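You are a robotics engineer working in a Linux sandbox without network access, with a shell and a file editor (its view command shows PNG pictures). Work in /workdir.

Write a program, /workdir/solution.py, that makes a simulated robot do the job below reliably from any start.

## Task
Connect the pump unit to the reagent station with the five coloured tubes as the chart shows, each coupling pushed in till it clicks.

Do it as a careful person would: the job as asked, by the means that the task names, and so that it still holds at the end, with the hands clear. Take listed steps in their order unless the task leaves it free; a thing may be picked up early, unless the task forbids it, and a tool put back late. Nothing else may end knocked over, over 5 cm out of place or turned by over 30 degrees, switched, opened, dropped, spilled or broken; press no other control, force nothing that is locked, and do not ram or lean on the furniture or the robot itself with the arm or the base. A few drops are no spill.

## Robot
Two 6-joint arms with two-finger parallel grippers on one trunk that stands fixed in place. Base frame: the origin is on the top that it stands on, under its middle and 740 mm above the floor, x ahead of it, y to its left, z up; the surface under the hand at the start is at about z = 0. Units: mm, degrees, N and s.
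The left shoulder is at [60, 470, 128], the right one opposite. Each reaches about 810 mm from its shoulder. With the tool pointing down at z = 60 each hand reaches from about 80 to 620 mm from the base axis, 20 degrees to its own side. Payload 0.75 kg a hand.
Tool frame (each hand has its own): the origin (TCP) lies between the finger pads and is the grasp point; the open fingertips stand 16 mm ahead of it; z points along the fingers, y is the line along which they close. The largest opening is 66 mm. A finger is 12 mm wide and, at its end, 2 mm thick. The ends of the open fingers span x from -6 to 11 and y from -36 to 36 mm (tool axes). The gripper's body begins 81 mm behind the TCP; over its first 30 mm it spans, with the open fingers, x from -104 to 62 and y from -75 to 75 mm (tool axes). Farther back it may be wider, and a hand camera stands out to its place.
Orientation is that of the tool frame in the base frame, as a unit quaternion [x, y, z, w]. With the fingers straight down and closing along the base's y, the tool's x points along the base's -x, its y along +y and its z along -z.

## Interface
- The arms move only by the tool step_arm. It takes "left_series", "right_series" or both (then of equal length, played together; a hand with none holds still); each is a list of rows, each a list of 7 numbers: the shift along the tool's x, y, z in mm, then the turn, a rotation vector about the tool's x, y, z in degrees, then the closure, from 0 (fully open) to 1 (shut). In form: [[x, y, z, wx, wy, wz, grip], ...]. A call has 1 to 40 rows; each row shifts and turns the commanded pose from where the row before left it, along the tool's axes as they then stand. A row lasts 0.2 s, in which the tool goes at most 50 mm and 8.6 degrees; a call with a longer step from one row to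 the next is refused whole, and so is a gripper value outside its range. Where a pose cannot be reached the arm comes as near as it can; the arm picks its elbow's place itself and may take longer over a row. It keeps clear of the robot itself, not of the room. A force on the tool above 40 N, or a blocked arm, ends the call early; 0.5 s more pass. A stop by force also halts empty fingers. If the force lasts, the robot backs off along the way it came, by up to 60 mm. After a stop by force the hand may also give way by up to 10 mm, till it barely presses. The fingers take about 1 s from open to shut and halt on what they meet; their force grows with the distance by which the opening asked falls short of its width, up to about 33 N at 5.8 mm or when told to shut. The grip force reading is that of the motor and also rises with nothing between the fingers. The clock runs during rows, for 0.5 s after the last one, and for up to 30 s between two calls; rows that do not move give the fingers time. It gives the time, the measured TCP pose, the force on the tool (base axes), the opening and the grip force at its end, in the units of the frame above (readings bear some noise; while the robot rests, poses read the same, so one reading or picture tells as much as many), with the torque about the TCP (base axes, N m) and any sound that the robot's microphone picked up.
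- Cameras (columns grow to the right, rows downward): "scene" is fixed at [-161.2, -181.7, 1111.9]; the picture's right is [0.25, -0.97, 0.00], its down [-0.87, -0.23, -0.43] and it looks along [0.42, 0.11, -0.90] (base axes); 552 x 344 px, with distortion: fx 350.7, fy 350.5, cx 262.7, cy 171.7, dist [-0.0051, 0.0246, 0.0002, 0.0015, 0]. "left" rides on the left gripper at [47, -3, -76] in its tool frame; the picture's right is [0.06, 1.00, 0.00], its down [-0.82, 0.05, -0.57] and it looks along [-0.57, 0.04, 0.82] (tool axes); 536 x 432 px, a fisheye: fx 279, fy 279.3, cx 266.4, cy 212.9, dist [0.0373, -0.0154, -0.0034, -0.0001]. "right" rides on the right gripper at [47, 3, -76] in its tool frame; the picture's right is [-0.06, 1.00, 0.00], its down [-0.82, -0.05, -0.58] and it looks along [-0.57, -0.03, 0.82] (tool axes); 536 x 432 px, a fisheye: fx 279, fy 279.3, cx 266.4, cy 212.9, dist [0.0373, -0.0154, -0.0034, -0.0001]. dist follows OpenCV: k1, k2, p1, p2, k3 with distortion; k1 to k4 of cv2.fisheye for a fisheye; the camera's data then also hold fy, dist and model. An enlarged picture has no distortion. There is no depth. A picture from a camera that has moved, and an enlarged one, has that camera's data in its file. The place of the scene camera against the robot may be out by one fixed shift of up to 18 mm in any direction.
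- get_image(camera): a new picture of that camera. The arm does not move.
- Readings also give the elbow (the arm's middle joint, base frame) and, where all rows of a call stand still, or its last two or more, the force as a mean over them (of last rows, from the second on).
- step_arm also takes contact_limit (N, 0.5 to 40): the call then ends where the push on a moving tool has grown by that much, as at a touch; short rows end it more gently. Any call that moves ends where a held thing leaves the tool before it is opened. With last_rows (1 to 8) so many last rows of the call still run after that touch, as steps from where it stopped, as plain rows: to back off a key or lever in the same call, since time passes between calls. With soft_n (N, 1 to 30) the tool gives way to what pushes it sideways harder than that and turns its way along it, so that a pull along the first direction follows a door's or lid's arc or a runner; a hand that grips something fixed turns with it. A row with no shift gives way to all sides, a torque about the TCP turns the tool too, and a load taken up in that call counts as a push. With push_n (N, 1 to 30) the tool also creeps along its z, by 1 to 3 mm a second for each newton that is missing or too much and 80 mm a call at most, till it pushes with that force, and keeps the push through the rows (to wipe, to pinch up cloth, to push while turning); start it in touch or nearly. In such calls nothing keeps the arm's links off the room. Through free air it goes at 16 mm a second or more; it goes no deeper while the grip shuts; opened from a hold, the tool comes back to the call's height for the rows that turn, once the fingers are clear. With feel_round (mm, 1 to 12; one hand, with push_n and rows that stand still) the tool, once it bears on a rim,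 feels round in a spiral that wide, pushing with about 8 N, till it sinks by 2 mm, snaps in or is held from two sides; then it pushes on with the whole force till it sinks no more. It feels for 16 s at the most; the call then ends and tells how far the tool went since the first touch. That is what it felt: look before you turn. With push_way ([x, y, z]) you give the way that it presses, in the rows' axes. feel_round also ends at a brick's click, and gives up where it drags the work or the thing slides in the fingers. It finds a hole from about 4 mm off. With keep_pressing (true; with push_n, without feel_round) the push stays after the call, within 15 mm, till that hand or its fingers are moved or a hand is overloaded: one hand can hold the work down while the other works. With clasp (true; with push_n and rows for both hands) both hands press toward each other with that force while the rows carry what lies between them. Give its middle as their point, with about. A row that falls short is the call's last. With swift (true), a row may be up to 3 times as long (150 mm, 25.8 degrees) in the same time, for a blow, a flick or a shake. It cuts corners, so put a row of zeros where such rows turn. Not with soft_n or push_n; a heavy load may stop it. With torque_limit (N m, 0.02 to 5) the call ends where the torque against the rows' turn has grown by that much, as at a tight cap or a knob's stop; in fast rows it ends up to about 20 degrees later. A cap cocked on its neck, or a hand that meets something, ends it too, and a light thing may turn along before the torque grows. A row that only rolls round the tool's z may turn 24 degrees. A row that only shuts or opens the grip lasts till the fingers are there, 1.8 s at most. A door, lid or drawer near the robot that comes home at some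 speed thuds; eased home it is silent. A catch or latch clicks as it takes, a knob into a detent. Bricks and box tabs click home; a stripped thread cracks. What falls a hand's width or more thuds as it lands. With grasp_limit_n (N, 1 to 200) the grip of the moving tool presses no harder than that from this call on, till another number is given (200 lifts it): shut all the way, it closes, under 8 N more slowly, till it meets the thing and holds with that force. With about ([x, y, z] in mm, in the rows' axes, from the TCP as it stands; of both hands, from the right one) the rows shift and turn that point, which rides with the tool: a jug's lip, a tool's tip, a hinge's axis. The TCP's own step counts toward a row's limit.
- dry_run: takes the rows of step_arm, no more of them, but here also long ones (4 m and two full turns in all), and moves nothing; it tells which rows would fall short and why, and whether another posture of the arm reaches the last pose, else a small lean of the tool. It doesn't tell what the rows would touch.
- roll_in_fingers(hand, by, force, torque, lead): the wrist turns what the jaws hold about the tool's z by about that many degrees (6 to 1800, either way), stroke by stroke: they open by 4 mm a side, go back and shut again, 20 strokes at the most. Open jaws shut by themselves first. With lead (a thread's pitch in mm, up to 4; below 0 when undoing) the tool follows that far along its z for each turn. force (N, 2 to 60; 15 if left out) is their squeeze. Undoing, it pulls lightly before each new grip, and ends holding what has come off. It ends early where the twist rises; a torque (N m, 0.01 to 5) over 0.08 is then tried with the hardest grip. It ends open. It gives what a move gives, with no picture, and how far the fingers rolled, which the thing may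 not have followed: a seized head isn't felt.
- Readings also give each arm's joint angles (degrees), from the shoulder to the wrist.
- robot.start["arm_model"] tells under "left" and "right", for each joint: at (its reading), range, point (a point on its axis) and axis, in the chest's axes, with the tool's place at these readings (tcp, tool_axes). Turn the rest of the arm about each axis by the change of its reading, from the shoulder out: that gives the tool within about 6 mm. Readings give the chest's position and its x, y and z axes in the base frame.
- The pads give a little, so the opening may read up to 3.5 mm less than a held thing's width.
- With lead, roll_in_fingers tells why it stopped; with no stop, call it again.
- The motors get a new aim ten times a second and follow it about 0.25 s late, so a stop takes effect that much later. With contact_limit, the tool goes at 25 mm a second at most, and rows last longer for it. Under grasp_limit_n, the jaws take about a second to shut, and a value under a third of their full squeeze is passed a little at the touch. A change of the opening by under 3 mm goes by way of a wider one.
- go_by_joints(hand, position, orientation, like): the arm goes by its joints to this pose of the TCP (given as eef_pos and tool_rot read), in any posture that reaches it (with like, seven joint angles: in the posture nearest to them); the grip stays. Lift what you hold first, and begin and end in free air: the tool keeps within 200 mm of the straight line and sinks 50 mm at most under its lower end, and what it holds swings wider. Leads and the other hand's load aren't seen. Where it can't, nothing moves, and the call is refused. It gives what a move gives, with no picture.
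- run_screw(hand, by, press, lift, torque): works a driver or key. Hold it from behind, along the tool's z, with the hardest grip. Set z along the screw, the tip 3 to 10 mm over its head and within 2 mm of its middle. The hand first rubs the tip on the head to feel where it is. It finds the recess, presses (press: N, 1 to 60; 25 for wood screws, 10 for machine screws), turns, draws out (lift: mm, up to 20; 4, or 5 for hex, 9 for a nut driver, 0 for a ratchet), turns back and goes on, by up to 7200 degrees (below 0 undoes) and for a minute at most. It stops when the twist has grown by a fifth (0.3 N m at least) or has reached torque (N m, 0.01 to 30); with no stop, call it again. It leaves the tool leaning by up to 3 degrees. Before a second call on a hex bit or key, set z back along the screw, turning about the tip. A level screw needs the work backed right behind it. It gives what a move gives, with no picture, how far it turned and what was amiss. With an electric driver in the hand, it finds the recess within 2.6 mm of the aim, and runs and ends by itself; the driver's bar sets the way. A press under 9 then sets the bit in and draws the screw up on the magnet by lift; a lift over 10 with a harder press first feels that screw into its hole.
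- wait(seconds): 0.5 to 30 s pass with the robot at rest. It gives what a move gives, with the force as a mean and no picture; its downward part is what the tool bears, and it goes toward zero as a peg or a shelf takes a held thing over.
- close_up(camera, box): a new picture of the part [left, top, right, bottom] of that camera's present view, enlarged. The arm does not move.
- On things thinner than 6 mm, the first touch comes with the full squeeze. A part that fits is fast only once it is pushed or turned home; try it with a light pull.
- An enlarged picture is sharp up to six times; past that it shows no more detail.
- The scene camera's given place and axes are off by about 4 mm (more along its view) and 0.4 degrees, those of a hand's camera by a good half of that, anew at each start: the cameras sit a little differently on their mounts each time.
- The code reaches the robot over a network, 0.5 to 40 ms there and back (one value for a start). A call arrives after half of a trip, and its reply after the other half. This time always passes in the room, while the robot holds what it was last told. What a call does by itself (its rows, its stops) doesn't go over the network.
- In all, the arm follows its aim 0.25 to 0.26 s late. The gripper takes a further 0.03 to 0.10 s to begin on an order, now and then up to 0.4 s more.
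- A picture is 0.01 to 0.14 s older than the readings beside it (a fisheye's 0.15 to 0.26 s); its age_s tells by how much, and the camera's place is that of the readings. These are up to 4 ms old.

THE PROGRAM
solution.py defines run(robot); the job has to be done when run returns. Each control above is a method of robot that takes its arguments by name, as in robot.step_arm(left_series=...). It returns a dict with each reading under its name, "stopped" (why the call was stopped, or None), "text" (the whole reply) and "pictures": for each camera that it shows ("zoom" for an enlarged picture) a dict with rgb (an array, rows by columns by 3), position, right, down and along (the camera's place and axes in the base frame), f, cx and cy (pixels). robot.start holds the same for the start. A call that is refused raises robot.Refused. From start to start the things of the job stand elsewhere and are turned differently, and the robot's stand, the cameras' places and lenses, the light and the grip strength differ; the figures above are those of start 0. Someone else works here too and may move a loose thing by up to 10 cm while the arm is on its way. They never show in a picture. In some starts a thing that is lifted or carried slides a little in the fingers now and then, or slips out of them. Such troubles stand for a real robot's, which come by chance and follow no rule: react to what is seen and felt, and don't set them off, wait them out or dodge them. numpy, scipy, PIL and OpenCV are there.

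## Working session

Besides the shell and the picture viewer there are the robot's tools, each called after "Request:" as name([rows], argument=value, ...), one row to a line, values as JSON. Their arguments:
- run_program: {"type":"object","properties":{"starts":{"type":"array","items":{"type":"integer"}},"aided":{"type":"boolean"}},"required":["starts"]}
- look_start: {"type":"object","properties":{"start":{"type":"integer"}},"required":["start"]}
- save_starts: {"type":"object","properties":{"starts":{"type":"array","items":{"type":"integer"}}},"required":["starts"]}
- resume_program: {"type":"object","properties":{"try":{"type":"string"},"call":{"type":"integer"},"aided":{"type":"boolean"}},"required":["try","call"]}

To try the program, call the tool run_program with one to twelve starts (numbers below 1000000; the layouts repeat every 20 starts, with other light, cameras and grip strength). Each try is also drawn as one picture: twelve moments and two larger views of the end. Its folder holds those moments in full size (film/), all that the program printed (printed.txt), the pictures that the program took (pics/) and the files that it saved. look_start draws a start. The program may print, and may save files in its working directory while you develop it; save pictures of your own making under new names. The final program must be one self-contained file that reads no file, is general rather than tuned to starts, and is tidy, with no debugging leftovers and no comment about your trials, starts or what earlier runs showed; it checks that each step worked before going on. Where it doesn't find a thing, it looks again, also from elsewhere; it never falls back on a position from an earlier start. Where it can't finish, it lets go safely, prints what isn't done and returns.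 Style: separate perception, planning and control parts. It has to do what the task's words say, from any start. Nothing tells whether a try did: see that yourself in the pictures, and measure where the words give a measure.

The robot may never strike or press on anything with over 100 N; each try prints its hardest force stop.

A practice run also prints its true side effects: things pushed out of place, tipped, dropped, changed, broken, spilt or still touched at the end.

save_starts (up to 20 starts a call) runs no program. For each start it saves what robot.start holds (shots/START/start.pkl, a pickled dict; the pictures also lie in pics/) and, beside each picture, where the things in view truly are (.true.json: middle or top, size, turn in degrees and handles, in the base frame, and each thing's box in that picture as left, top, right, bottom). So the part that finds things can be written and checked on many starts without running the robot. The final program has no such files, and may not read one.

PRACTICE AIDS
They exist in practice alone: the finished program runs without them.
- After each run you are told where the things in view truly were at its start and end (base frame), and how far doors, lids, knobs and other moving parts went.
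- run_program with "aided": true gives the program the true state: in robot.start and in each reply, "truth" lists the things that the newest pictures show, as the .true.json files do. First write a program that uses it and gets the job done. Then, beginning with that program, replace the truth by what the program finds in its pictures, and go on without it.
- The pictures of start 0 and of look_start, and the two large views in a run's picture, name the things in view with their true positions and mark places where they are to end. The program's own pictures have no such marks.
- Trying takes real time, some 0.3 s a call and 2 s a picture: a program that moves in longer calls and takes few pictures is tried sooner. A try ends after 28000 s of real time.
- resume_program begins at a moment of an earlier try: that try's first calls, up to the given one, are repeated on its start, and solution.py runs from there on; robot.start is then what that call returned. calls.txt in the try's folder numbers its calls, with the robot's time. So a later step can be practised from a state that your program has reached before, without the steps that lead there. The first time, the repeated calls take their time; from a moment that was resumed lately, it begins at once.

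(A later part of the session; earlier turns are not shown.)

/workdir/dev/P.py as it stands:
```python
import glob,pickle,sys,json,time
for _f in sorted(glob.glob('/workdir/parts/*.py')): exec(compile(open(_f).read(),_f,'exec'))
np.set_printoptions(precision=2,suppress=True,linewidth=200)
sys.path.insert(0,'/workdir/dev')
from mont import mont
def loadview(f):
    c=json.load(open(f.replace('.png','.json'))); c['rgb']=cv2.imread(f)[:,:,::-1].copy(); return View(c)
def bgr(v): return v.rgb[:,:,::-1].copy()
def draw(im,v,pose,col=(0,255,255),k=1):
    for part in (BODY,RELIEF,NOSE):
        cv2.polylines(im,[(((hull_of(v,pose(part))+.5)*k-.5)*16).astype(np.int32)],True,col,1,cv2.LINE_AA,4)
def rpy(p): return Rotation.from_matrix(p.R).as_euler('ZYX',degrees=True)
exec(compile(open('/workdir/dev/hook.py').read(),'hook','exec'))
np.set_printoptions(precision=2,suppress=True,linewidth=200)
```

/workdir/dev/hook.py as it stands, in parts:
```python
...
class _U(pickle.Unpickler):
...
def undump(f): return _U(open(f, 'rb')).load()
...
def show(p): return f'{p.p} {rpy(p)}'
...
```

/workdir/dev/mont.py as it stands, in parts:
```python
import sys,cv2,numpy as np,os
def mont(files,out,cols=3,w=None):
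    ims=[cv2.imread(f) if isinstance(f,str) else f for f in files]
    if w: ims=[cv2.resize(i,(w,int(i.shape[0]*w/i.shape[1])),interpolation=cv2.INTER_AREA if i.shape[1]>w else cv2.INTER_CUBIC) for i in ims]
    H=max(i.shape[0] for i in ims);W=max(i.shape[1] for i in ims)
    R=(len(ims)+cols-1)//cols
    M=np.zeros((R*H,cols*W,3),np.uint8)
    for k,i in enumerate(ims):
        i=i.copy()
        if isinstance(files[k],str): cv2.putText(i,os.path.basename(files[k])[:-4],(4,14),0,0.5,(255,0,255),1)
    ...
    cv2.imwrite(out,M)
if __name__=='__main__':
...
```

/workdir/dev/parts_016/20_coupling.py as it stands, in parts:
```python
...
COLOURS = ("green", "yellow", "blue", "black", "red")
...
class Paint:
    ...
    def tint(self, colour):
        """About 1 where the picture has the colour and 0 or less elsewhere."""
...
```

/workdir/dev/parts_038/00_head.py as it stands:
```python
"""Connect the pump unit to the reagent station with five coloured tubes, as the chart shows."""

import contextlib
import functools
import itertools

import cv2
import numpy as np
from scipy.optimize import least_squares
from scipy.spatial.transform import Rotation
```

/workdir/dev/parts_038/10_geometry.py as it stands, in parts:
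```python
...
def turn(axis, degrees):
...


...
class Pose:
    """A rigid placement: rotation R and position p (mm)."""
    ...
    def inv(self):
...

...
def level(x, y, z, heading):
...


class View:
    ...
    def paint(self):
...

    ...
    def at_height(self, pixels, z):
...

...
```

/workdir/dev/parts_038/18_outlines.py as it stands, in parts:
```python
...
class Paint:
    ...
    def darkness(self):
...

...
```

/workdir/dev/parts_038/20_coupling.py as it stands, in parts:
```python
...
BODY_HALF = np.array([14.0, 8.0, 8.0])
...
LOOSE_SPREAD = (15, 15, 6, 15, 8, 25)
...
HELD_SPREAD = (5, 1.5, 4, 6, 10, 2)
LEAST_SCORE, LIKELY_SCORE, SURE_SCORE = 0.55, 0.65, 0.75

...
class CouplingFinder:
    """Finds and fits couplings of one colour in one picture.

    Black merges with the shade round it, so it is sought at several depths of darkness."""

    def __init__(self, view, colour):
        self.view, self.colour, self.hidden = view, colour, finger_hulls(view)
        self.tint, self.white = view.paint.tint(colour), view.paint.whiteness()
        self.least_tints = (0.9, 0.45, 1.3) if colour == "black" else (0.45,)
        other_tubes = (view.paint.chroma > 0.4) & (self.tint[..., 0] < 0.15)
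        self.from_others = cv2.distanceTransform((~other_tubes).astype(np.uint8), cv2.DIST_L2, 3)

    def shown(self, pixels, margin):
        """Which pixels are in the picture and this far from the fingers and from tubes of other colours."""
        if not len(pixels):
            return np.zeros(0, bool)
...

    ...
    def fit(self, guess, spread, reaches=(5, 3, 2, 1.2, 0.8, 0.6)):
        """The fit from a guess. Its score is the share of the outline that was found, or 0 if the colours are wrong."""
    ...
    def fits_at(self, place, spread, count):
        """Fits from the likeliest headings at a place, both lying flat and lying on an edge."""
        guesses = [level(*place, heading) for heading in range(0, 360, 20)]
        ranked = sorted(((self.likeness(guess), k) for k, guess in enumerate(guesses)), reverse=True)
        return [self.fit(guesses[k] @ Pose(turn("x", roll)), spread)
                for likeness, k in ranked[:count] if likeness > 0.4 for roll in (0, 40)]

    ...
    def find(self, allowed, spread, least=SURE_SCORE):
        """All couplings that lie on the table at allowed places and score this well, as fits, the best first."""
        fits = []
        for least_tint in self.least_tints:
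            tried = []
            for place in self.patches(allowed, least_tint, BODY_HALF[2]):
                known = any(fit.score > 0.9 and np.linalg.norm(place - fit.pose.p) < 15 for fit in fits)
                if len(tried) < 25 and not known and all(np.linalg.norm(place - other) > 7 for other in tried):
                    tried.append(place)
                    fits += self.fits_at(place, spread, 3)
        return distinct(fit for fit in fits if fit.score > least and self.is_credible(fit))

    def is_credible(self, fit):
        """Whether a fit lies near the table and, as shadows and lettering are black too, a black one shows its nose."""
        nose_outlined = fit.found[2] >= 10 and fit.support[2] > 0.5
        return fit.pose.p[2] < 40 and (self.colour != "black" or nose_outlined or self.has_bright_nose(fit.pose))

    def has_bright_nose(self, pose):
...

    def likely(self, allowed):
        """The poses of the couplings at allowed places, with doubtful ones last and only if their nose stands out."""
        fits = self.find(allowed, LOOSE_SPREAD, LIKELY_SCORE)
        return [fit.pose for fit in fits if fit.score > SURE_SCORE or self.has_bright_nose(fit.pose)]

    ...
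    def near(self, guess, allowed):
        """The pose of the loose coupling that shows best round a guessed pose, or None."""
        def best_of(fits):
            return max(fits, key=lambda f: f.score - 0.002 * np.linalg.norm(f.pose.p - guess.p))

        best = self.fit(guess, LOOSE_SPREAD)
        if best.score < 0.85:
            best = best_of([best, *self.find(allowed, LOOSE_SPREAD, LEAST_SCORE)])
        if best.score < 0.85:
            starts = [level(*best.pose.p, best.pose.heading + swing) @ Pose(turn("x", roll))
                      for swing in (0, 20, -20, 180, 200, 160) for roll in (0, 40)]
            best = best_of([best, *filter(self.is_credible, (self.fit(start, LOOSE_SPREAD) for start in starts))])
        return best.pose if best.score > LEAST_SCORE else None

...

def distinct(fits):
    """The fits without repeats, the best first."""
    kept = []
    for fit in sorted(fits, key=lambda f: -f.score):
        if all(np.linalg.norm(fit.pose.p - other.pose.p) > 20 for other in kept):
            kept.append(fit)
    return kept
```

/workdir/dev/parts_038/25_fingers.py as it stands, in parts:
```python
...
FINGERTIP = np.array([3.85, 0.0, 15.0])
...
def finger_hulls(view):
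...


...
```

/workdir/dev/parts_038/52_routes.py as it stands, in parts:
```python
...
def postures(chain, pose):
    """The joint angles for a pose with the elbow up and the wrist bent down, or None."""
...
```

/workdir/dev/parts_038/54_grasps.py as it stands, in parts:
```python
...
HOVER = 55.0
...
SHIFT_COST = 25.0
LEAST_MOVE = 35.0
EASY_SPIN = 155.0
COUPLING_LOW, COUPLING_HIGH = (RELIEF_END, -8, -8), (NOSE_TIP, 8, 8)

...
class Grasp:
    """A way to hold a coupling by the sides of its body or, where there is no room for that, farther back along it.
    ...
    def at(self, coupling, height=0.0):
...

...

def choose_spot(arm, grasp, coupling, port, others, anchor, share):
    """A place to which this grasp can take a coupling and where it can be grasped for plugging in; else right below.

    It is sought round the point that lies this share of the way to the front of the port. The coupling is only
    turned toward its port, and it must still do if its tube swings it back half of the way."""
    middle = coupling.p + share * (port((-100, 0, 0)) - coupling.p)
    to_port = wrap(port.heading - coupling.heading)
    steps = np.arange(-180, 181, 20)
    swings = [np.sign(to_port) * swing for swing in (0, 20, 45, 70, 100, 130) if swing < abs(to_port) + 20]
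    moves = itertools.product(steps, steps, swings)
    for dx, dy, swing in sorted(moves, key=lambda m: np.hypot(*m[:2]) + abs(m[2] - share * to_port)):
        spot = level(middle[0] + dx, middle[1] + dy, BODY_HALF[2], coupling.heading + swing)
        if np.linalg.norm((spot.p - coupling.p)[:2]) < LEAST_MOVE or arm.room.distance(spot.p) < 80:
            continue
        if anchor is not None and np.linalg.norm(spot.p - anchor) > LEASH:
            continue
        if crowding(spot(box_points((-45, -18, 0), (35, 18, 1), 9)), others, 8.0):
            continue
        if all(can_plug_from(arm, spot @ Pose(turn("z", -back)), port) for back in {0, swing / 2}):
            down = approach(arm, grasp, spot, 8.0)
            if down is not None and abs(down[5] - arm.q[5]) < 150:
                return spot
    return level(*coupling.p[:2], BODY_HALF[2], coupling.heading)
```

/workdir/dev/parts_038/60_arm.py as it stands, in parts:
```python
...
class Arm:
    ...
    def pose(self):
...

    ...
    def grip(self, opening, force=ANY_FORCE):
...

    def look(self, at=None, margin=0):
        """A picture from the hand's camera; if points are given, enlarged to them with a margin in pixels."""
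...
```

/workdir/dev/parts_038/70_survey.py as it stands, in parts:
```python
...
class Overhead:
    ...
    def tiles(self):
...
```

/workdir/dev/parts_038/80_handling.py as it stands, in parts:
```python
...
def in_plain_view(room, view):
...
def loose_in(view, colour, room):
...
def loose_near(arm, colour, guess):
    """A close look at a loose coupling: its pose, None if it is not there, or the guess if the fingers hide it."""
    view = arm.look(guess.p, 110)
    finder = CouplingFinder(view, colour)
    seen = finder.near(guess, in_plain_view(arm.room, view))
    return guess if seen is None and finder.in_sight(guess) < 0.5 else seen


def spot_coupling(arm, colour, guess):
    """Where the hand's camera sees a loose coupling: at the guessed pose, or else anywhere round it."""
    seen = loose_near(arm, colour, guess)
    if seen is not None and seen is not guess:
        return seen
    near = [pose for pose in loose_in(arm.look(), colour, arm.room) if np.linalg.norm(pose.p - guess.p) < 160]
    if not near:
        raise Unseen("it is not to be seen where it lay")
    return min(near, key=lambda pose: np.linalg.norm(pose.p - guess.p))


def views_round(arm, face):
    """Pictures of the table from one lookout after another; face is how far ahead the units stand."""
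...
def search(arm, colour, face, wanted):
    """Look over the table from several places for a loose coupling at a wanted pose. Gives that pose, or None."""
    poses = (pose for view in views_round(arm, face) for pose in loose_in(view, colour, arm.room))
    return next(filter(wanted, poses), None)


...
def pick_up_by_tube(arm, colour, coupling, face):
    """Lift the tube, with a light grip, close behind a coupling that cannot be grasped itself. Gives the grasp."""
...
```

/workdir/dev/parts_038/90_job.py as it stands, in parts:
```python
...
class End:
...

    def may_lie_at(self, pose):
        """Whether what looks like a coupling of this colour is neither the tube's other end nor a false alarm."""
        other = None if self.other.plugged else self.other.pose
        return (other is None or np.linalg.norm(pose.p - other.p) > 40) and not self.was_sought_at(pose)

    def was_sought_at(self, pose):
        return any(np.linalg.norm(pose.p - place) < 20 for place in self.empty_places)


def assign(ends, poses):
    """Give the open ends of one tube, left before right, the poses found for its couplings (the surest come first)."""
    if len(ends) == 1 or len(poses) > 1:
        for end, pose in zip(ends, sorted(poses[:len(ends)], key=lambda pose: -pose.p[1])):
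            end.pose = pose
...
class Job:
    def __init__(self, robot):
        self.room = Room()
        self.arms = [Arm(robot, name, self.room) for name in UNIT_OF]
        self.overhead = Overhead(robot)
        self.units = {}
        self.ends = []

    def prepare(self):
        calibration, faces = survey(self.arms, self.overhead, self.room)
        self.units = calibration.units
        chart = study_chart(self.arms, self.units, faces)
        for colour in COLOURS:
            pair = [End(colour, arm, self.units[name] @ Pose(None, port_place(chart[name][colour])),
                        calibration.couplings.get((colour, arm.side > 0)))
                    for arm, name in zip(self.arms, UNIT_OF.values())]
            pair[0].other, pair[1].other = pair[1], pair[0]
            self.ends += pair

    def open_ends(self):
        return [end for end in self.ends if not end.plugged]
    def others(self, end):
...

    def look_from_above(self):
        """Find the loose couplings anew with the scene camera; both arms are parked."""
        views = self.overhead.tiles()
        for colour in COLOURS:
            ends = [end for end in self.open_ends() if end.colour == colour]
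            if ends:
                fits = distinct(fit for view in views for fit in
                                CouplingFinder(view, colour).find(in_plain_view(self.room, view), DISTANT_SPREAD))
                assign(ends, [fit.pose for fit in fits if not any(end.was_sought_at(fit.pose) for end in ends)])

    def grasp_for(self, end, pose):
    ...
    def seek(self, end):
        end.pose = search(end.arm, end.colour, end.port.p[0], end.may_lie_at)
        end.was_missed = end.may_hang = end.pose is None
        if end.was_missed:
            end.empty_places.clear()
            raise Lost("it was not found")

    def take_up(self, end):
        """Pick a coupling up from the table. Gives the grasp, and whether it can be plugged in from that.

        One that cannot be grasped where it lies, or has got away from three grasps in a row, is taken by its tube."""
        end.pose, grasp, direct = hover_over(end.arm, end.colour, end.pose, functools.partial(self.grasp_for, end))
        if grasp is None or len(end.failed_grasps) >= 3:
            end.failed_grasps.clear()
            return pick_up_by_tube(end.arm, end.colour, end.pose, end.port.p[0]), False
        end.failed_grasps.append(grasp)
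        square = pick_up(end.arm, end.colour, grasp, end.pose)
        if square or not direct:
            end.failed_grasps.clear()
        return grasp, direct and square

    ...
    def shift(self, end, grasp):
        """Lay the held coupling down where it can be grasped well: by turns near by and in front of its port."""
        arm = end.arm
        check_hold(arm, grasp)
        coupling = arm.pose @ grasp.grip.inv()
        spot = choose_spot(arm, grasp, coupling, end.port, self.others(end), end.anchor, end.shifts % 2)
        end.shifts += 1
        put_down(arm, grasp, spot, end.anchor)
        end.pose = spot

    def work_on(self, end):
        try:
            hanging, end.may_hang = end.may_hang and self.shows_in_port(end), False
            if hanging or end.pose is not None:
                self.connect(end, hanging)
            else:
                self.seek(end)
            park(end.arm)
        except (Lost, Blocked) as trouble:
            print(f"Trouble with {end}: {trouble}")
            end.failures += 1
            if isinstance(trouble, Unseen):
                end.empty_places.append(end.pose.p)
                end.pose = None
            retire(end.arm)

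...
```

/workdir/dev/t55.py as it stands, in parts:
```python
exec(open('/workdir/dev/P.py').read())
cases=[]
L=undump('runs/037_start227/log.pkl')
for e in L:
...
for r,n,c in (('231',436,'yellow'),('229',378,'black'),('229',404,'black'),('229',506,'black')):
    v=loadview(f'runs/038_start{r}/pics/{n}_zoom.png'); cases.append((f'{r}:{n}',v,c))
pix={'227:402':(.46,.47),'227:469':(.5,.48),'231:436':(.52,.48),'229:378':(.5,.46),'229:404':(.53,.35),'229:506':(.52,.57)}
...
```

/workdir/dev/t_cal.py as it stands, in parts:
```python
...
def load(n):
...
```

View /workdir/v/a.png

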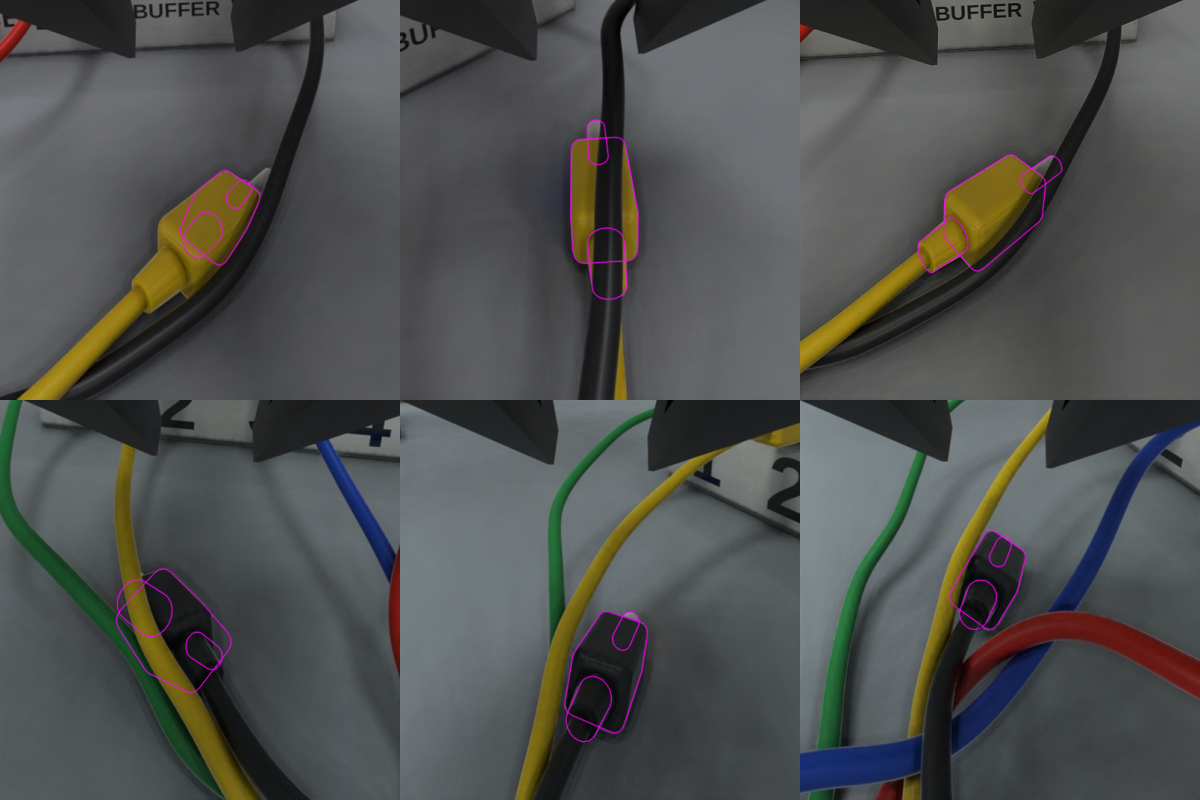

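```bash
cd /workdir && python3 - <<'E'
p='parts/20_coupling.py'; s=open(p).read()
s=s.replace('''        other_tubes = (view.paint.chroma > 0.4) & (self.tint[..., 0] < 0.15)
        self.from_others''','''        other_tubes = (view.paint.chroma > 0.4) & (self.tint[..., 0] < 0.15)
        if close_up and colour != "black":
            black = (view.paint.tint("black")[..., 0] > 0.7).astype(np.uint8)
            other_tubes |= cv2.morphologyEx(black, cv2.MORPH_OPEN, np.ones((9, 9), np.uint8)) > 0
        self.from_others''')
s=s.replace("def __init__(self, view, colour):","def __init__(self, view, colour, close_up=False):")
open(p,'w').write(s)
E
cat > dev/t56.py <<'E'
exec(open('/workdir/dev/P.py').read())
L=undump('runs/037_start227/log.pkl'); out=[]
cases=[(e['view'],'yellow') for e in L if e['kind']=='view' and e['call'] in (402,469,454,481,385,387)]
cases+=[(loadview('runs/038_start231/pics/436_zoom.png'),'yellow'),(loadview('runs/033_start180/pics/053_zoom.png'),'green')]
for v,c in cases:
    F=CouplingFinder(v,c,True); im=bgr(v); im[F.from_others==0]=(255,0,255)
    fits=F.find(on_open_table,LOOSE_SPREAD,0.3)
    print([(f.pose.p.round(),rpy(f.pose).round(),round(f.score,2)) for f in fits[:1]], [round(f.score,2) for f in CouplingFinder(v,c).find(on_open_table,LOOSE_SPREAD,0.3)[:1]])
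    if fits: draw(im,v,fits[0].pose,(255,255,0))
    out.append(im[::-1,::-1].copy())
mont(out,'v/a.png',4,300)
E
python3 dev/t56.py
```

```text
[(array([  47., -266.,    8.]), array([-100.,    1.,   -0.]), np.float64(0.78))] [np.float64(0.92)]
[(array([  48., -266.,    9.]), array([-100.,    1.,   -0.]), np.float64(0.94))] [np.float64(0.98)]
[(array([ 238., -271.,   10.]), array([-48.,   4.,   1.]), np.float64(0.67))] [np.float64(0.4)]
[(array([ 238., -271.,   10.]), array([-48.,   4.,  -0.]), np.float64(0.87))] [np.float64(1.0)]
[(array([ 262., -253.,    9.]), array([-49.,  29.,  -5.]), np.float64(0.68))] []
[(array([ 256., -247.,    9.]), array([-46.,   1.,  -0.]), np.float64(0.9))] [np.float64(1.0)]
[(array([ 245., -203.,   11.]), array([-49.,   5.,   3.]), np.float64(0.68))] [np.float64(0.36)]
[(array([ 296., -113.,    7.]), array([-74.,   1.,   1.]), np.float64(0.67))] [np.float64(0.82)]
```

View /workdir/v/a.png

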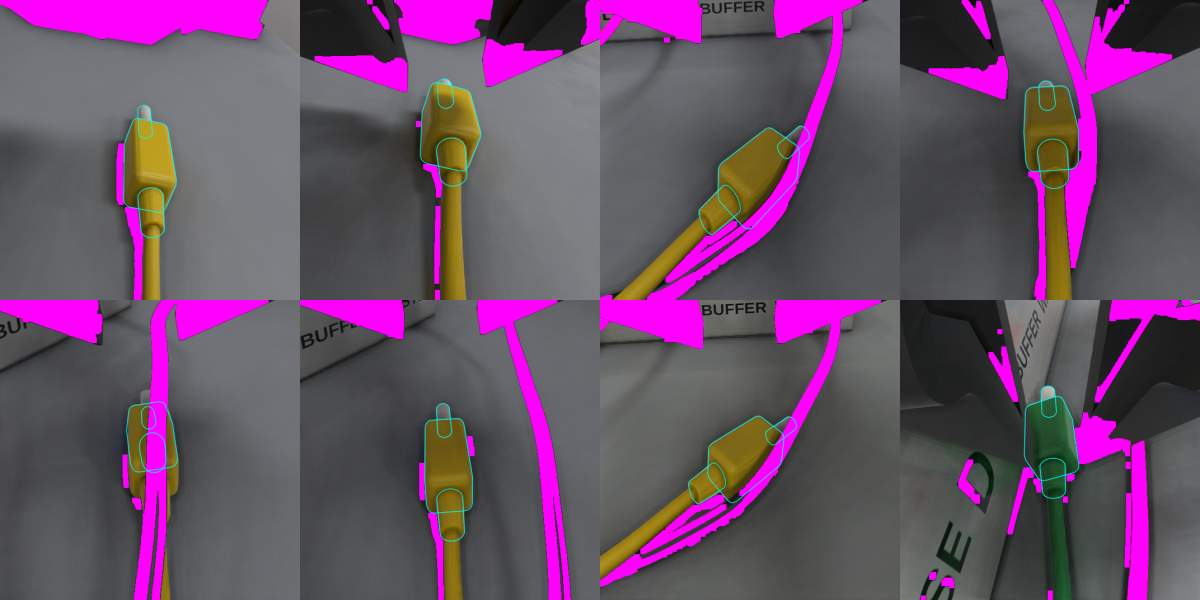

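```bash
cd /workdir && cp dev/parts_038/20_coupling.py parts/20_coupling.py && python3 - <<'E'
p='parts/20_coupling.py'; s=open(p).read()
def rep(a,b):
    global s
    assert s.count(a)==1,a
    s=s.replace(a,b)
rep('''    Black merges with the shade round it, so it is sought at several depths of darkness."""

    def __init__(self, view, colour):
        self.view, self.colour, self.hidden = view, colour, finger_hulls(view)
''','''    Black merges with the shade round it, so it is sought at several depths of darkness. A coupling that is tangled
    up with tubes may lie nose down, with its nose out of sight, or be partly hidden by the black tube."""

    def __init__(self, view, colour, tangled=False):
        self.view, self.colour, self.tangled, self.hidden = view, colour, tangled, finger_hulls(view)
        self.slopes = (0, 20) if tangled else (0,)
''')
rep('''        self.from_others =''','''        if tangled and colour != "black":
            black = (view.paint.tint("black")[..., 0] > 0.7).astype(np.uint8)
            other_tubes |= cv2.morphologyEx(black, cv2.MORPH_OPEN, np.ones((9, 9), np.uint8)) > 0
        self.from_others =''')
rep('''        guesses = [level(*place, heading) for heading in range(0, 360, 20)]
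        ranked''','''        guesses = [level(*place, heading) @ Pose(turn("y", slope))
                   for heading in range(0, 360, 20) for slope in self.slopes]
        ranked''')
rep('''for likeness, k in ranked[:count] if''','''for likeness, k in ranked[:count * len(self.slopes)] if''')
rep('''        return fit.pose.p[2] < 40 and (self.colour != "black" or nose_outlined or self.has_bright_nose(fit.pose))
''','''        nose_hidden = self.tangled and fit.shown[2] < 10 and fit.score > SURE_SCORE
        excused = self.colour != "black" or nose_outlined or nose_hidden
        return fit.pose.p[2] < 40 and (excused or self.has_bright_nose(fit.pose))
''')
rep('''            starts = [level(*best.pose.p, best.pose.heading + swing) @ Pose(turn("x", roll))
                      for swing in (0, 20, -20, 180, 200, 160) for roll in (0, 40)]
''','''            starts = [level(*best.pose.p, best.pose.heading + swing) @ Pose(turn("y", slope) @ turn("x", roll))
                      for swing in (0, 20, -20, 180, 200, 160) for slope in self.slopes for roll in (0, 40)]
''')
open(p,'w').write(s)
E
cat > dev/t56.py <<'E'
exec(open('/workdir/dev/P.py').read())
out=[]; cases=[]
def guess_of(v,h): return level(*v.at_height((v.size/2)[None],8)[0],h)
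for d in sorted(glob.glob('runs/03[157]_start*')+glob.glob('runs/028_start*')):
    L=undump(d+'/log.pkl')
    for e in L:
        if e['kind']=='view': v=e
        if e['kind']=='nofit' and e['args'][2]==(12,): cases.append((f"{d[-3:]}:{v['call']}",v['view'],e['args'][0],e['args'][1][0]))
for r,n,c,h in (('231',436,'yellow',0),('229',378,'black',20),('229',404,'black',40),('229',506,'black',55),('229',551,'black',55),('229',573,'black',60)):
    v=loadview(f'runs/038_start{r}/pics/{n}_zoom.png'); cases.append((f'{r}:{n}',v,c,guess_of(v,h)))
for name,v,c,g in cases:
    t=time.time(); p=CouplingFinder(v,c,True).near(g,on_open_table); im=bgr(v)
    if p: draw(im,v,p,(255,255,0))
    im=im[::-1,::-1].copy(); cv2.putText(im,name+c[:3],(5,40),0,1.5,(255,0,255),3); out.append(im)
    if p: print(name,c,p.p.round(),rpy(p).round(),'%.0fs'%(time.time()-t))
print(len(cases)); mont(out,'v/a.png',7,200)
E
python3 dev/t56.py
```

```text
155:246 blue [ 324. -248.    9.] [-64.   0.  -1.] 1s
157:57 black [ 271. -224.    6.] [-76.  -2.   1.] 2s
157:195 black [238. 110.   7.] [52. -0. -0.] 2s
177:78 black [ 214. -360.    4.] [-56.  -2.   1.] 1s
227:402 yellow [ 238. -271.   10.] [-48.   4.  91.] 1s
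227:469 yellow [ 258. -249.   10.] [-49.   8.   0.] 1s
231:436 yellow [ 245. -203.   11.] [-49.   5.   3.] 1s
229:404 black [176. 141.   6.] [38. 17.  5.] 2s
229:506 black [189. 111.   8.] [60. 21. 27.] 1s
229:551 black [189. 111.   9.] [61. 22. 27.] 1s
26
```

View /workdir/v/a.png

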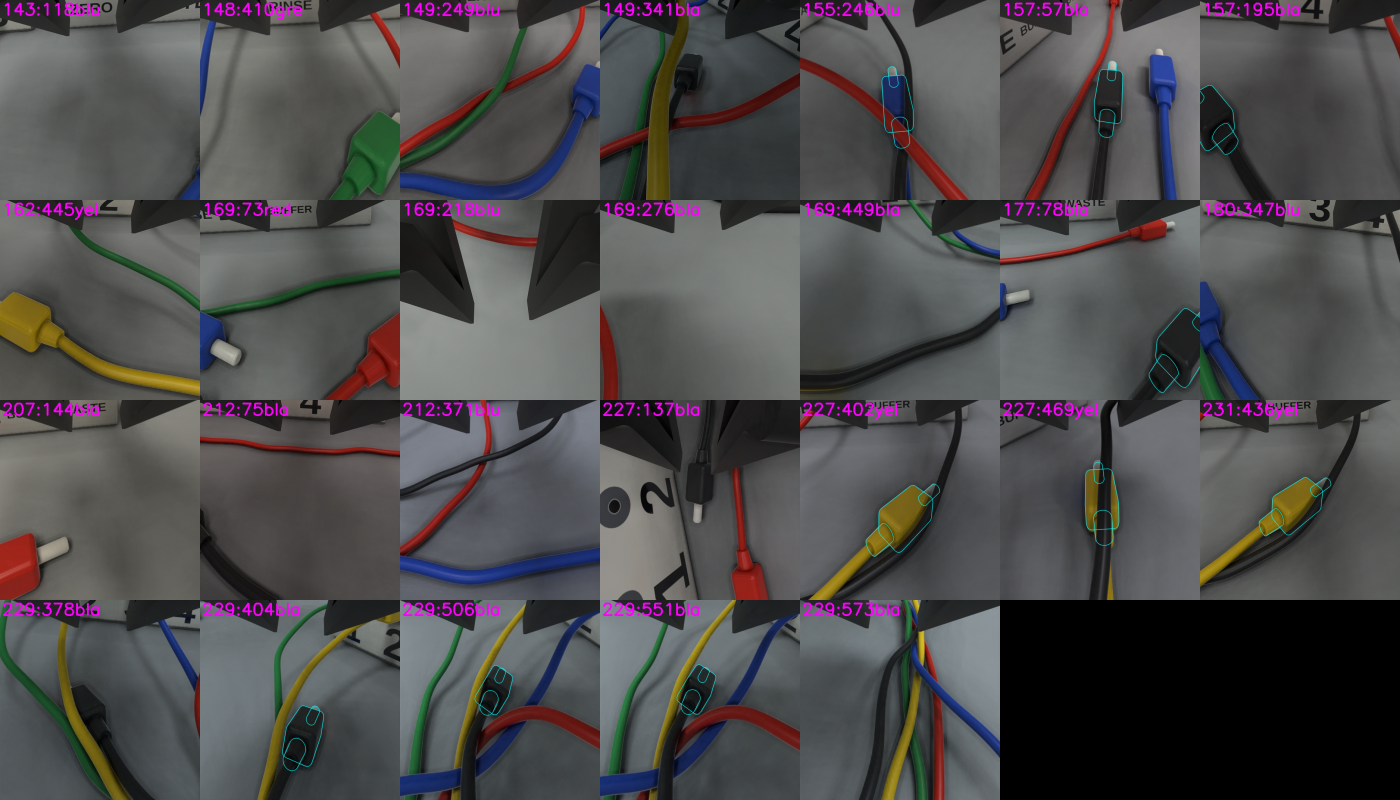

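```bash
cd /workdir && cat > dev/t57.py <<'E'
exec(open('/workdir/dev/P.py').read())
v=loadview('runs/038_start231/pics/459_right.png'); F=CouplingFinder(v,'yellow')
print([(f.pose.p.round(),rpy(f.pose).round(),round(f.score,2),F.has_bright_nose(f.pose)) for f in F.find(on_open_table,LOOSE_SPREAD,LIKELY_SCORE)])
rows=[]
for d in sorted(glob.glob('runs/03[157]_start*')+glob.glob('runs/028_start*')):
    L=undump(d+'/log.pkl'); 
    for i,e in enumerate(L):
        if e['kind']=='view': v=e
        if e['kind']=='chosen': g=e['grasp']
        if e['kind']=='fit' and e['args'][2]==(5,):
            held=v['view'].tool.inv()@e['pose']; nxt=[x['kind'] for x in L[i+1:i+30] if x['kind'] in('push','view')]
            pitch=np.degrees(np.arcsin(held.R[2,0])); depth=held.inv()(FINGERTIP)[2]
            rows.append((depth,pitch,nxt[:1]==['push']))
            if nxt[:1]!=['push']: print(d[-3:],v['call'],e['args'][0],g,'depth %.1f pitch %.0f'%(depth,pitch),L[i+1]['kind'])
r=np.array(rows); print(len(r),np.percentile(r[r[:,2]>0,:2],[1,10,50,90,99],axis=0).T)
E
python3 dev/t57.py
```

```text
[(array([ 254., -213.,    5.]), array([-51.,   5.,   4.]), np.float64(0.94), np.True_), (array([313., 278.,   5.]), array([-155.,    1.,  -21.]), np.float64(0.67), np.True_)]
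143 110 blue (30, 20, 0, 25, -1) depth 4.4 pitch 28 ring
145 203 blue (38, 0, 0, 25, -1) depth 8.4 pitch 37 ring
145 301 black (38, 20, 0, 25, -1) depth 6.3 pitch 34 ring
145 421 yellow (38, 0, 0, 25, -1) depth -1.3 pitch 22 ring
147 416 yellow (38, -20, 0, 25, -1) depth 4.5 pitch 21 ring
148 105 red (30, 20, 0, 25, -1) depth 9.7 pitch 31 ring
148 402 green (38, -10, 0, 25, -1) depth 6.0 pitch 20 ring
148 465 yellow (38, -20, 0, 25, -1) depth 6.4 pitch 33 ring
151 65 red (38, 0, 0, 25, -1) depth 3.1 pitch 15 ring
151 251 black (38, 0, 0, 25, -1) depth -0.3 pitch 15 ring
153 102 blue (30, 20, 0, 25, -1) depth 3.7 pitch 31 ring
155 100 red (38, 20, 0, 25, -1) depth 3.6 pitch 40 ring
157 187 black (38, -20, 0, 25, -1) depth 3.7 pitch 39 ring
157 404 yellow (38, 20, 0, 25, -1) depth 3.7 pitch 38 ring
162 315 yellow (38, -10, 0, 25, -1) depth 8.8 pitch 37 ring
164 257 blue (38, 0, 0, 25, -1) depth 8.8 pitch 21 ring
165 220 blue (38, 0, 0, 25, -1) depth 5.4 pitch 39 ring
168 99 red (30, 20, 0, 25, -1) depth 4.8 pitch 30 ring
169 65 red (38, 0, 0, 25, -1) depth 0.1 pitch 27 ring
169 115 green (30, 10, 0, 25, -1) depth -1.6 pitch 22 ring
172 389 yellow (38, 10, 0, 25, -1) depth 2.4 pitch 22 ring
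174 99 red (30, 20, 0, 25, -1) depth 4.1 pitch 31 ring
175 267 black (38, 20, 0, 25, -1) depth 7.1 pitch 35 ring
177 70 black (38, 0, 0, 25, -1) depth 0.7 pitch 21 ring
177 418 yellow (38, 20, 0, 25, -1) depth 3.7 pitch 22 ring
205 198 blue (38, 0, 0, 25, -1) depth 5.7 pitch 35 ring
207 216 red (38, 0, 0, 25, -1) depth 6.9 pitch 34 ring
207 475 yellow (38, -20, 0, 25, -1) depth 4.1 pitch 39 ring
212 67 black (38, 0, 0, 25, -1) depth 2.7 pitch 19 ring
212 163 red (30, 10, 0, 25, -1) depth -2.1 pitch 19 ring
227 394 yellow (38, -20, 0, 25, -1) depth 4.9 pitch 36 ring
399 [[-3.61 -2.91 -1.77  0.04  3.22]
 [28.58 34.52 37.95 38.74 39.98]]
```

```bash
cd /workdir && python3 - <<'E'
def edit(p,*pairs):
    s=open(p).read()
    for a,b in pairs:
        assert s.count(a)==1,(p,a)
        s=s.replace(a,b)
    open(p,'w').write(s)
edit('parts/00_head.py',('from scipy.spatial.transform','from scipy.spatial import KDTree\nfrom scipy.spatial.transform'))
edit('parts/20_coupling.py',
('LEAST_SCORE, LIKELY_SCORE, SURE_SCORE = 0.55, 0.65, 0.75','LEAST_SCORE, LIKELY_SCORE, SURE_SCORE, CERTAIN_SCORE = 0.55, 0.65, 0.75, 0.9'),
('fit.score > 0.9 and np.linalg','fit.score > CERTAIN_SCORE and np.linalg'),
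('"""The poses of the couplings at allowed places, with doubtful','"""The fits of the couplings at allowed places, with doubtful'),
('return [fit.pose for fit in fits if fit.score > SURE_SCORE or','return [fit for fit in fits if fit.score > SURE_SCORE or'),
('''def distinct(fits):''','''def tube_points(view, colour):
    """Points of the table that a picture from above shows covered by this colour."""
    covered = view.paint.tint(colour)[::3, ::3, 0] > (0.9 if colour == "black" else 0.45)
    return view.at_height(3 * np.argwhere(covered)[:, ::-1], BODY_HALF[2])


def distinct(fits):'''))
edit('parts/54_grasps.py',
('LEAST_MOVE = 35.0\n','LEAST_MOVE = 35.0\nTUBE_GAP = 28.0\n'),
('def choose_spot(arm, grasp, coupling, port, others, anchor, share):','def choose_spot(arm, grasp, coupling, port, others, tubes, anchor, share):'),
('''    It is sought round the point that lies this share of the way to the front of the port. The coupling is only
    turned toward its port, and it must still do if its tube swings it back half of the way."""
''','''    It is sought round the point that lies this share of the way to the front of the port, and away from the points
    of the other tubes. The coupling is only turned toward its port, and it must still do if its tube swings it back
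    half of the way."""
'''),
('''    moves = itertools.product(steps, steps, swings)
    for dx, dy, swing in sorted(moves, key=lambda m: np.hypot(*m[:2]) + abs(m[2] - share * to_port)):
        spot = level(middle[0] + dx, middle[1] + dy, BODY_HALF[2], coupling.heading + swing)
''','''    moves = np.array(list(itertools.product(steps, steps, swings)))
    spots = [level(middle[0] + dx, middle[1] + dy, BODY_HALF[2], coupling.heading + swing) for dx, dy, swing in moves]
    gaps, _ = KDTree(tubes).query([spot([(x, 0, 0) for x in (-50, -25, 0, 25)]) for spot in spots])
    costs = np.hypot(*moves.T[:2]) + np.abs(moves[:, 2] - share * to_port) + 1.5 * np.maximum(TUBE_GAP - gaps, 0).sum(1)
    for k in np.argsort(costs):
        spot, swing = spots[k], moves[k, 2]
'''))
edit('parts/80_handling.py',
('''    finder = CouplingFinder(view, colour)
    seen = finder.near(guess, in_plain_view(arm.room, view))
''','''    finder, allowed = CouplingFinder(view, colour), in_plain_view(arm.room, view)
    seen = finder.near(guess, allowed) or CouplingFinder(view, colour, tangled=True).near(guess, allowed)
'''),
('''    near = [pose for pose in loose_in(arm.look(), colour, arm.room) if np.linalg.norm(pose.p - guess.p) < 160]
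''','''    near = [fit.pose for fit in loose_in(arm.look(), colour, arm.room) if np.linalg.norm(fit.pose.p - guess.p) < 160]
'''),
('''    """Look over the table from several places for a loose coupling at a wanted pose. Gives that pose, or None."""
    poses = (pose for view in views_round(arm, face) for pose in loose_in(view, colour, arm.room))
    return next(filter(wanted, poses), None)
''','''    """Look over the table from several places for a loose coupling whose fit is wanted. Gives its pose, or None."""
    fits = (fit for view in views_round(arm, face) for fit in loose_in(view, colour, arm.room))
    return next((fit.pose for fit in fits if wanted(fit)), None)
'''))
edit('parts/90_job.py',
('''    def may_lie_at(self, pose):
        """Whether what looks like a coupling of this colour is neither the tube's other end nor a false alarm."""
        other = None if self.other.plugged else self.other.pose
        return (other is None or np.linalg.norm(pose.p - other.p) > 40) and not self.was_sought_at(pose)

''','''    def may_be(self, fit):
        """Whether what looks like a coupling of this colour is neither the tube's other end nor a false alarm."""
        other = None if self.other.plugged else self.other.pose
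        return (other is None or np.linalg.norm(fit.pose.p - other.p) > 40) and not self.is_false_alarm(fit)

    def is_false_alarm(self, fit):
        return fit.score < CERTAIN_SCORE and self.was_sought_at(fit.pose)

'''),
('''for place in self.empty_places)
''','''for place in self.empty_places)

    def doubt(self):
        """Give up the pose at which the coupling was thought to lie, so that it has to be found anew."""
        self.empty_places.append(self.pose.p)
        self.pose = None
'''),
('''        self.ends = []

''','''        self.ends = []
        self.tubes = {}

'''),
('''            self.ends += pair
''','''            self.ends += pair
        self.map_tubes(self.overhead.tiles())
'''),
('''    def look_from_above(self):
        """Find the loose couplings anew with the scene camera; both arms are parked."""
        views = self.overhead.tiles()
''','''    def map_tubes(self, views):
        self.tubes = {colour: np.vstack([tube_points(view, colour) for view in views]) for colour in COLOURS}

    def look_from_above(self):
        """Find the tubes and the loose couplings anew with the scene camera; both arms are parked."""
        views = self.overhead.tiles()
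        self.map_tubes(views)
'''),
('not any(end.was_sought_at(fit.pose) for end in ends)','not any(end.is_false_alarm(fit) for end in ends)'),
('end.may_lie_at)','end.may_be)'),
('''        One that cannot be grasped where it lies, or has got away from three grasps in a row, is taken by its tube."""
        end.pose, grasp, direct =''','''        Where the hand has not seen it before, it comes at it in another way. One that cannot be grasped where it
        lies, or has got away from three grasps in a row, is taken by its tube."""
        if end.was_sought_at(end.pose):
            end.failed_grasps += filter(None, self.grasp_for(end, end.pose)[:1])
        end.pose, grasp, direct ='''),
('''            end.failed_grasps.clear()
            return pick_up_by_tube(end.arm, end.colour, end.pose, end.port.p[0]), False
''','''            coupling = end.pose
            end.failed_grasps.clear()
            end.doubt()
            return pick_up_by_tube(end.arm, end.colour, coupling, end.port.p[0]), False
'''),
('''        spot = choose_spot(arm, grasp, coupling, end.port, self.others(end), end.anchor, end.shifts % 2)
        end.shifts += 1
''','''        tubes = np.vstack([points for colour, points in self.tubes.items() if colour != end.colour])
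        spot = choose_spot(arm, grasp, coupling, end.port, self.others(end), tubes, end.anchor, end.shifts % 2)
        end.shifts += 1
        end.empty_places.clear()
'''),
('''                end.empty_places.append(end.pose.p)
                end.pose = None
''','''                end.doubt()
'''))
E
awk 'length>120' parts/* | wc -l
cat > dev/t58.py <<'E'
exec(open('/workdir/dev/P.py').read())
# old and new put-down spots at a checkpoint
out=[]
for run,ck,call,col,side,g in (('037_start227',383,395,'yellow',1,Grasp(38,-20,False,25)),('035_start180',332,None,'blue',0,Grasp(38,0,True,25)),('035_start180',105,None,'red',1,Grasp(0,10,False,25))):
    L=undump(f'runs/{run}/log.pkl'); job=_U(open(f'runs/{run}/ck_{ck}.pkl','rb')).load()
    views=[e['view'] for e in L if e['kind']=='view' and e['arm'] is None and e['call']<=ck][-6:]
    t=time.time(); job.map_tubes(views); print('map %.1fs'%(time.time()-t),{c:len(p) for c,p in job.tubes.items()})
    arm=job.arms[side]; end=[e for e in job.ends if e.colour==col and e.arm is arm][0]
    if call: arm.angles=[e for e in L if e['kind']=='send' and e['call']==call][0]['angles']
    else: arm.angles=postures(arm.chain,g.at(end.pose,HOVER))-arm.offsets
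    c=arm.pose@g.grip.inv(); im=np.full((600,1060,3),150,np.uint8)
    P=lambda p:np.c_[530-p[:,1],540-p[:,0]].astype(int)
    for k,b in dict(green=(0,160,0),yellow=(0,220,220),blue=(255,0,0),black=(0,0,0),red=(0,0,255)).items():
        for q in P(job.tubes[k]): cv2.circle(im,tuple(map(int,q)),1,b,-1)
    for tubes,b in ((np.zeros((0,3)),(255,255,255)),(np.vstack([p for k,p in job.tubes.items() if k!=col]),(255,0,255))):
        t=time.time(); s=choose_spot(arm,g,c,end.port,job.others(end),tubes,end.anchor,0); print(show(s),'%.1fs'%(time.time()-t))
        a,z=P(s([(-50,0,0),(28,0,0)])); cv2.arrowedLine(im,tuple(map(int,a)),tuple(map(int,z)),b,4)
    out.append(im)
mont(out,'v/a.png',2,700)
E
python3 dev/t58.py
```

```text
0
map 0.2s {'green': 1093, 'yellow': 1349, 'blue': 1533, 'black': 11458, 'red': 1056}
[ 248.71 -267.31    8.  ] [0.25 0.   0.  ] 0.0s
[ 248.71 -247.31    8.  ] [0.25 0.   0.  ] 0.0s
map 0.2s {'green': 1014, 'yellow': 813, 'blue': 1542, 'black': 7588, 'red': 1190}
[206.1  253.76   8.  ] [4.46 0.   0.  ] 3.7s
[206.1  273.76   8.  ] [4.46 0.   0.  ] 3.4s
map 0.2s {'green': 1173, 'yellow': 897, 'blue': 1967, 'black': 7367, 'red': 1210}
[ 218.91 -214.94    8.  ] [-44.82   0.     0.  ] 0.2s
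[ 218.91 -254.94    8.  ] [-44.82   0.     0.  ] 0.2s
```

View /workdir/v/a.png

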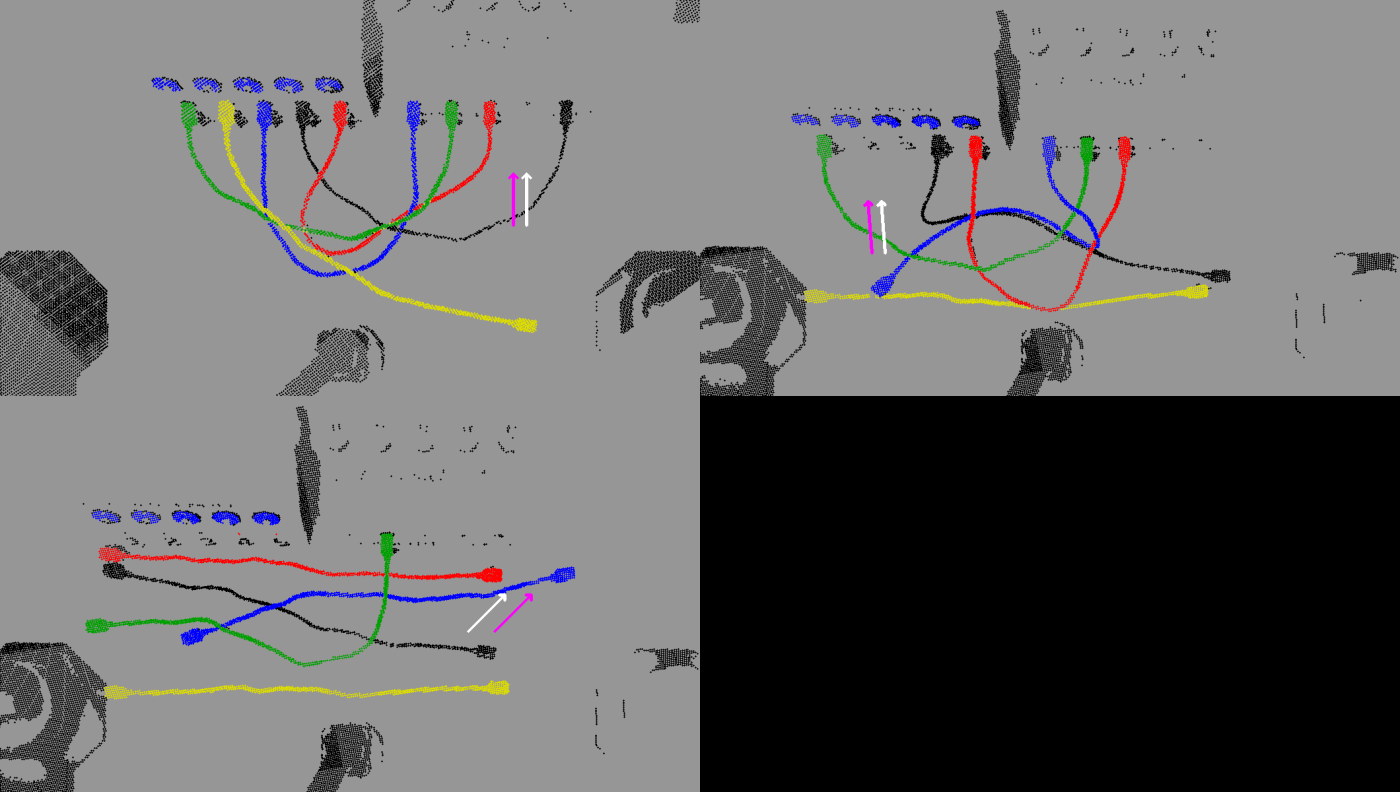

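```bash
cd /workdir && ls parts dev | head -100 && wc -l parts/* && cat dev/build.sh
```

```text
dev:
P.py
an1.py
base.py
build.sh
cal.pkl
cal.py
cal2.py
dims.py
e1.py
e2.py
e3.py
exp.py
expdata.py
fing.pkl
fing.py
geo.py
hook.py
hook_old_tail.txt
inject.py
judge.py
kin0.py
last.py
lean.pkl
m2.py
main.py
mk2.py
mkexp.py
mkset.py
mont.py
parts_016
parts_017
parts_018
parts_023
parts_025
parts_028
parts_031
parts_033
parts_038
pick.py
replay.py
run.py
set16.pkl
sim.py
solution_028_dev.py
solution_033_clean.py
solution_038_clean.py
state.py
state.sh
steps.py
steps0.py
story.py
survey.pkl
t1.py
t10.py
t11.py
t12.py
t13.py
t14.py
t15.py
t16.py
t17.py
t18.py
t19.py
t2.py
t20.py
t21.py
t22.py
t23.py
t24.py
t25.py
t26.py
t27.py
t28.py
t29.py
t3.py
t30.py
t31.py
t32.py
t33.py
t34.py
t35.py
t36.py
t37.py
t4.py
t40.py
t41.py
t42.py
t43.py
t44.py
t45.py
t46.py
t47.py
t48.py
t49.py
t5.py
t50.py
t51.py
t52.py
t53.py
   11 parts/00_head.py
  124 parts/10_geometry.py
   52 parts/15_kinematics.py
  132 parts/18_outlines.py
  225 parts/20_coupling.py
   35 parts/25_fingers.py
   71 parts/30_ports.py
   65 parts/35_chart.py
  126 parts/40_calibration.py
   84 parts/50_room.py
  111 parts/52_routes.py
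  157 parts/54_grasps.py
  189 parts/60_arm.py
  114 parts/70_survey.py
  318 parts/80_handling.py
  218 parts/90_job.py
 2032 total
#!/bin/bash
# usage: build.sh [extra files]  -> solution.py
cd /workdir
python3 - "$@" <<'PY'
import glob,sys
fs=sorted(glob.glob('parts/*.py'))+sys.argv[1:]
open('solution.py','w').write('\n\n\n'.join(open(f).read().strip('\n') for f in fs)+'\n')
PY
python3 -m py_compile solution.py
```

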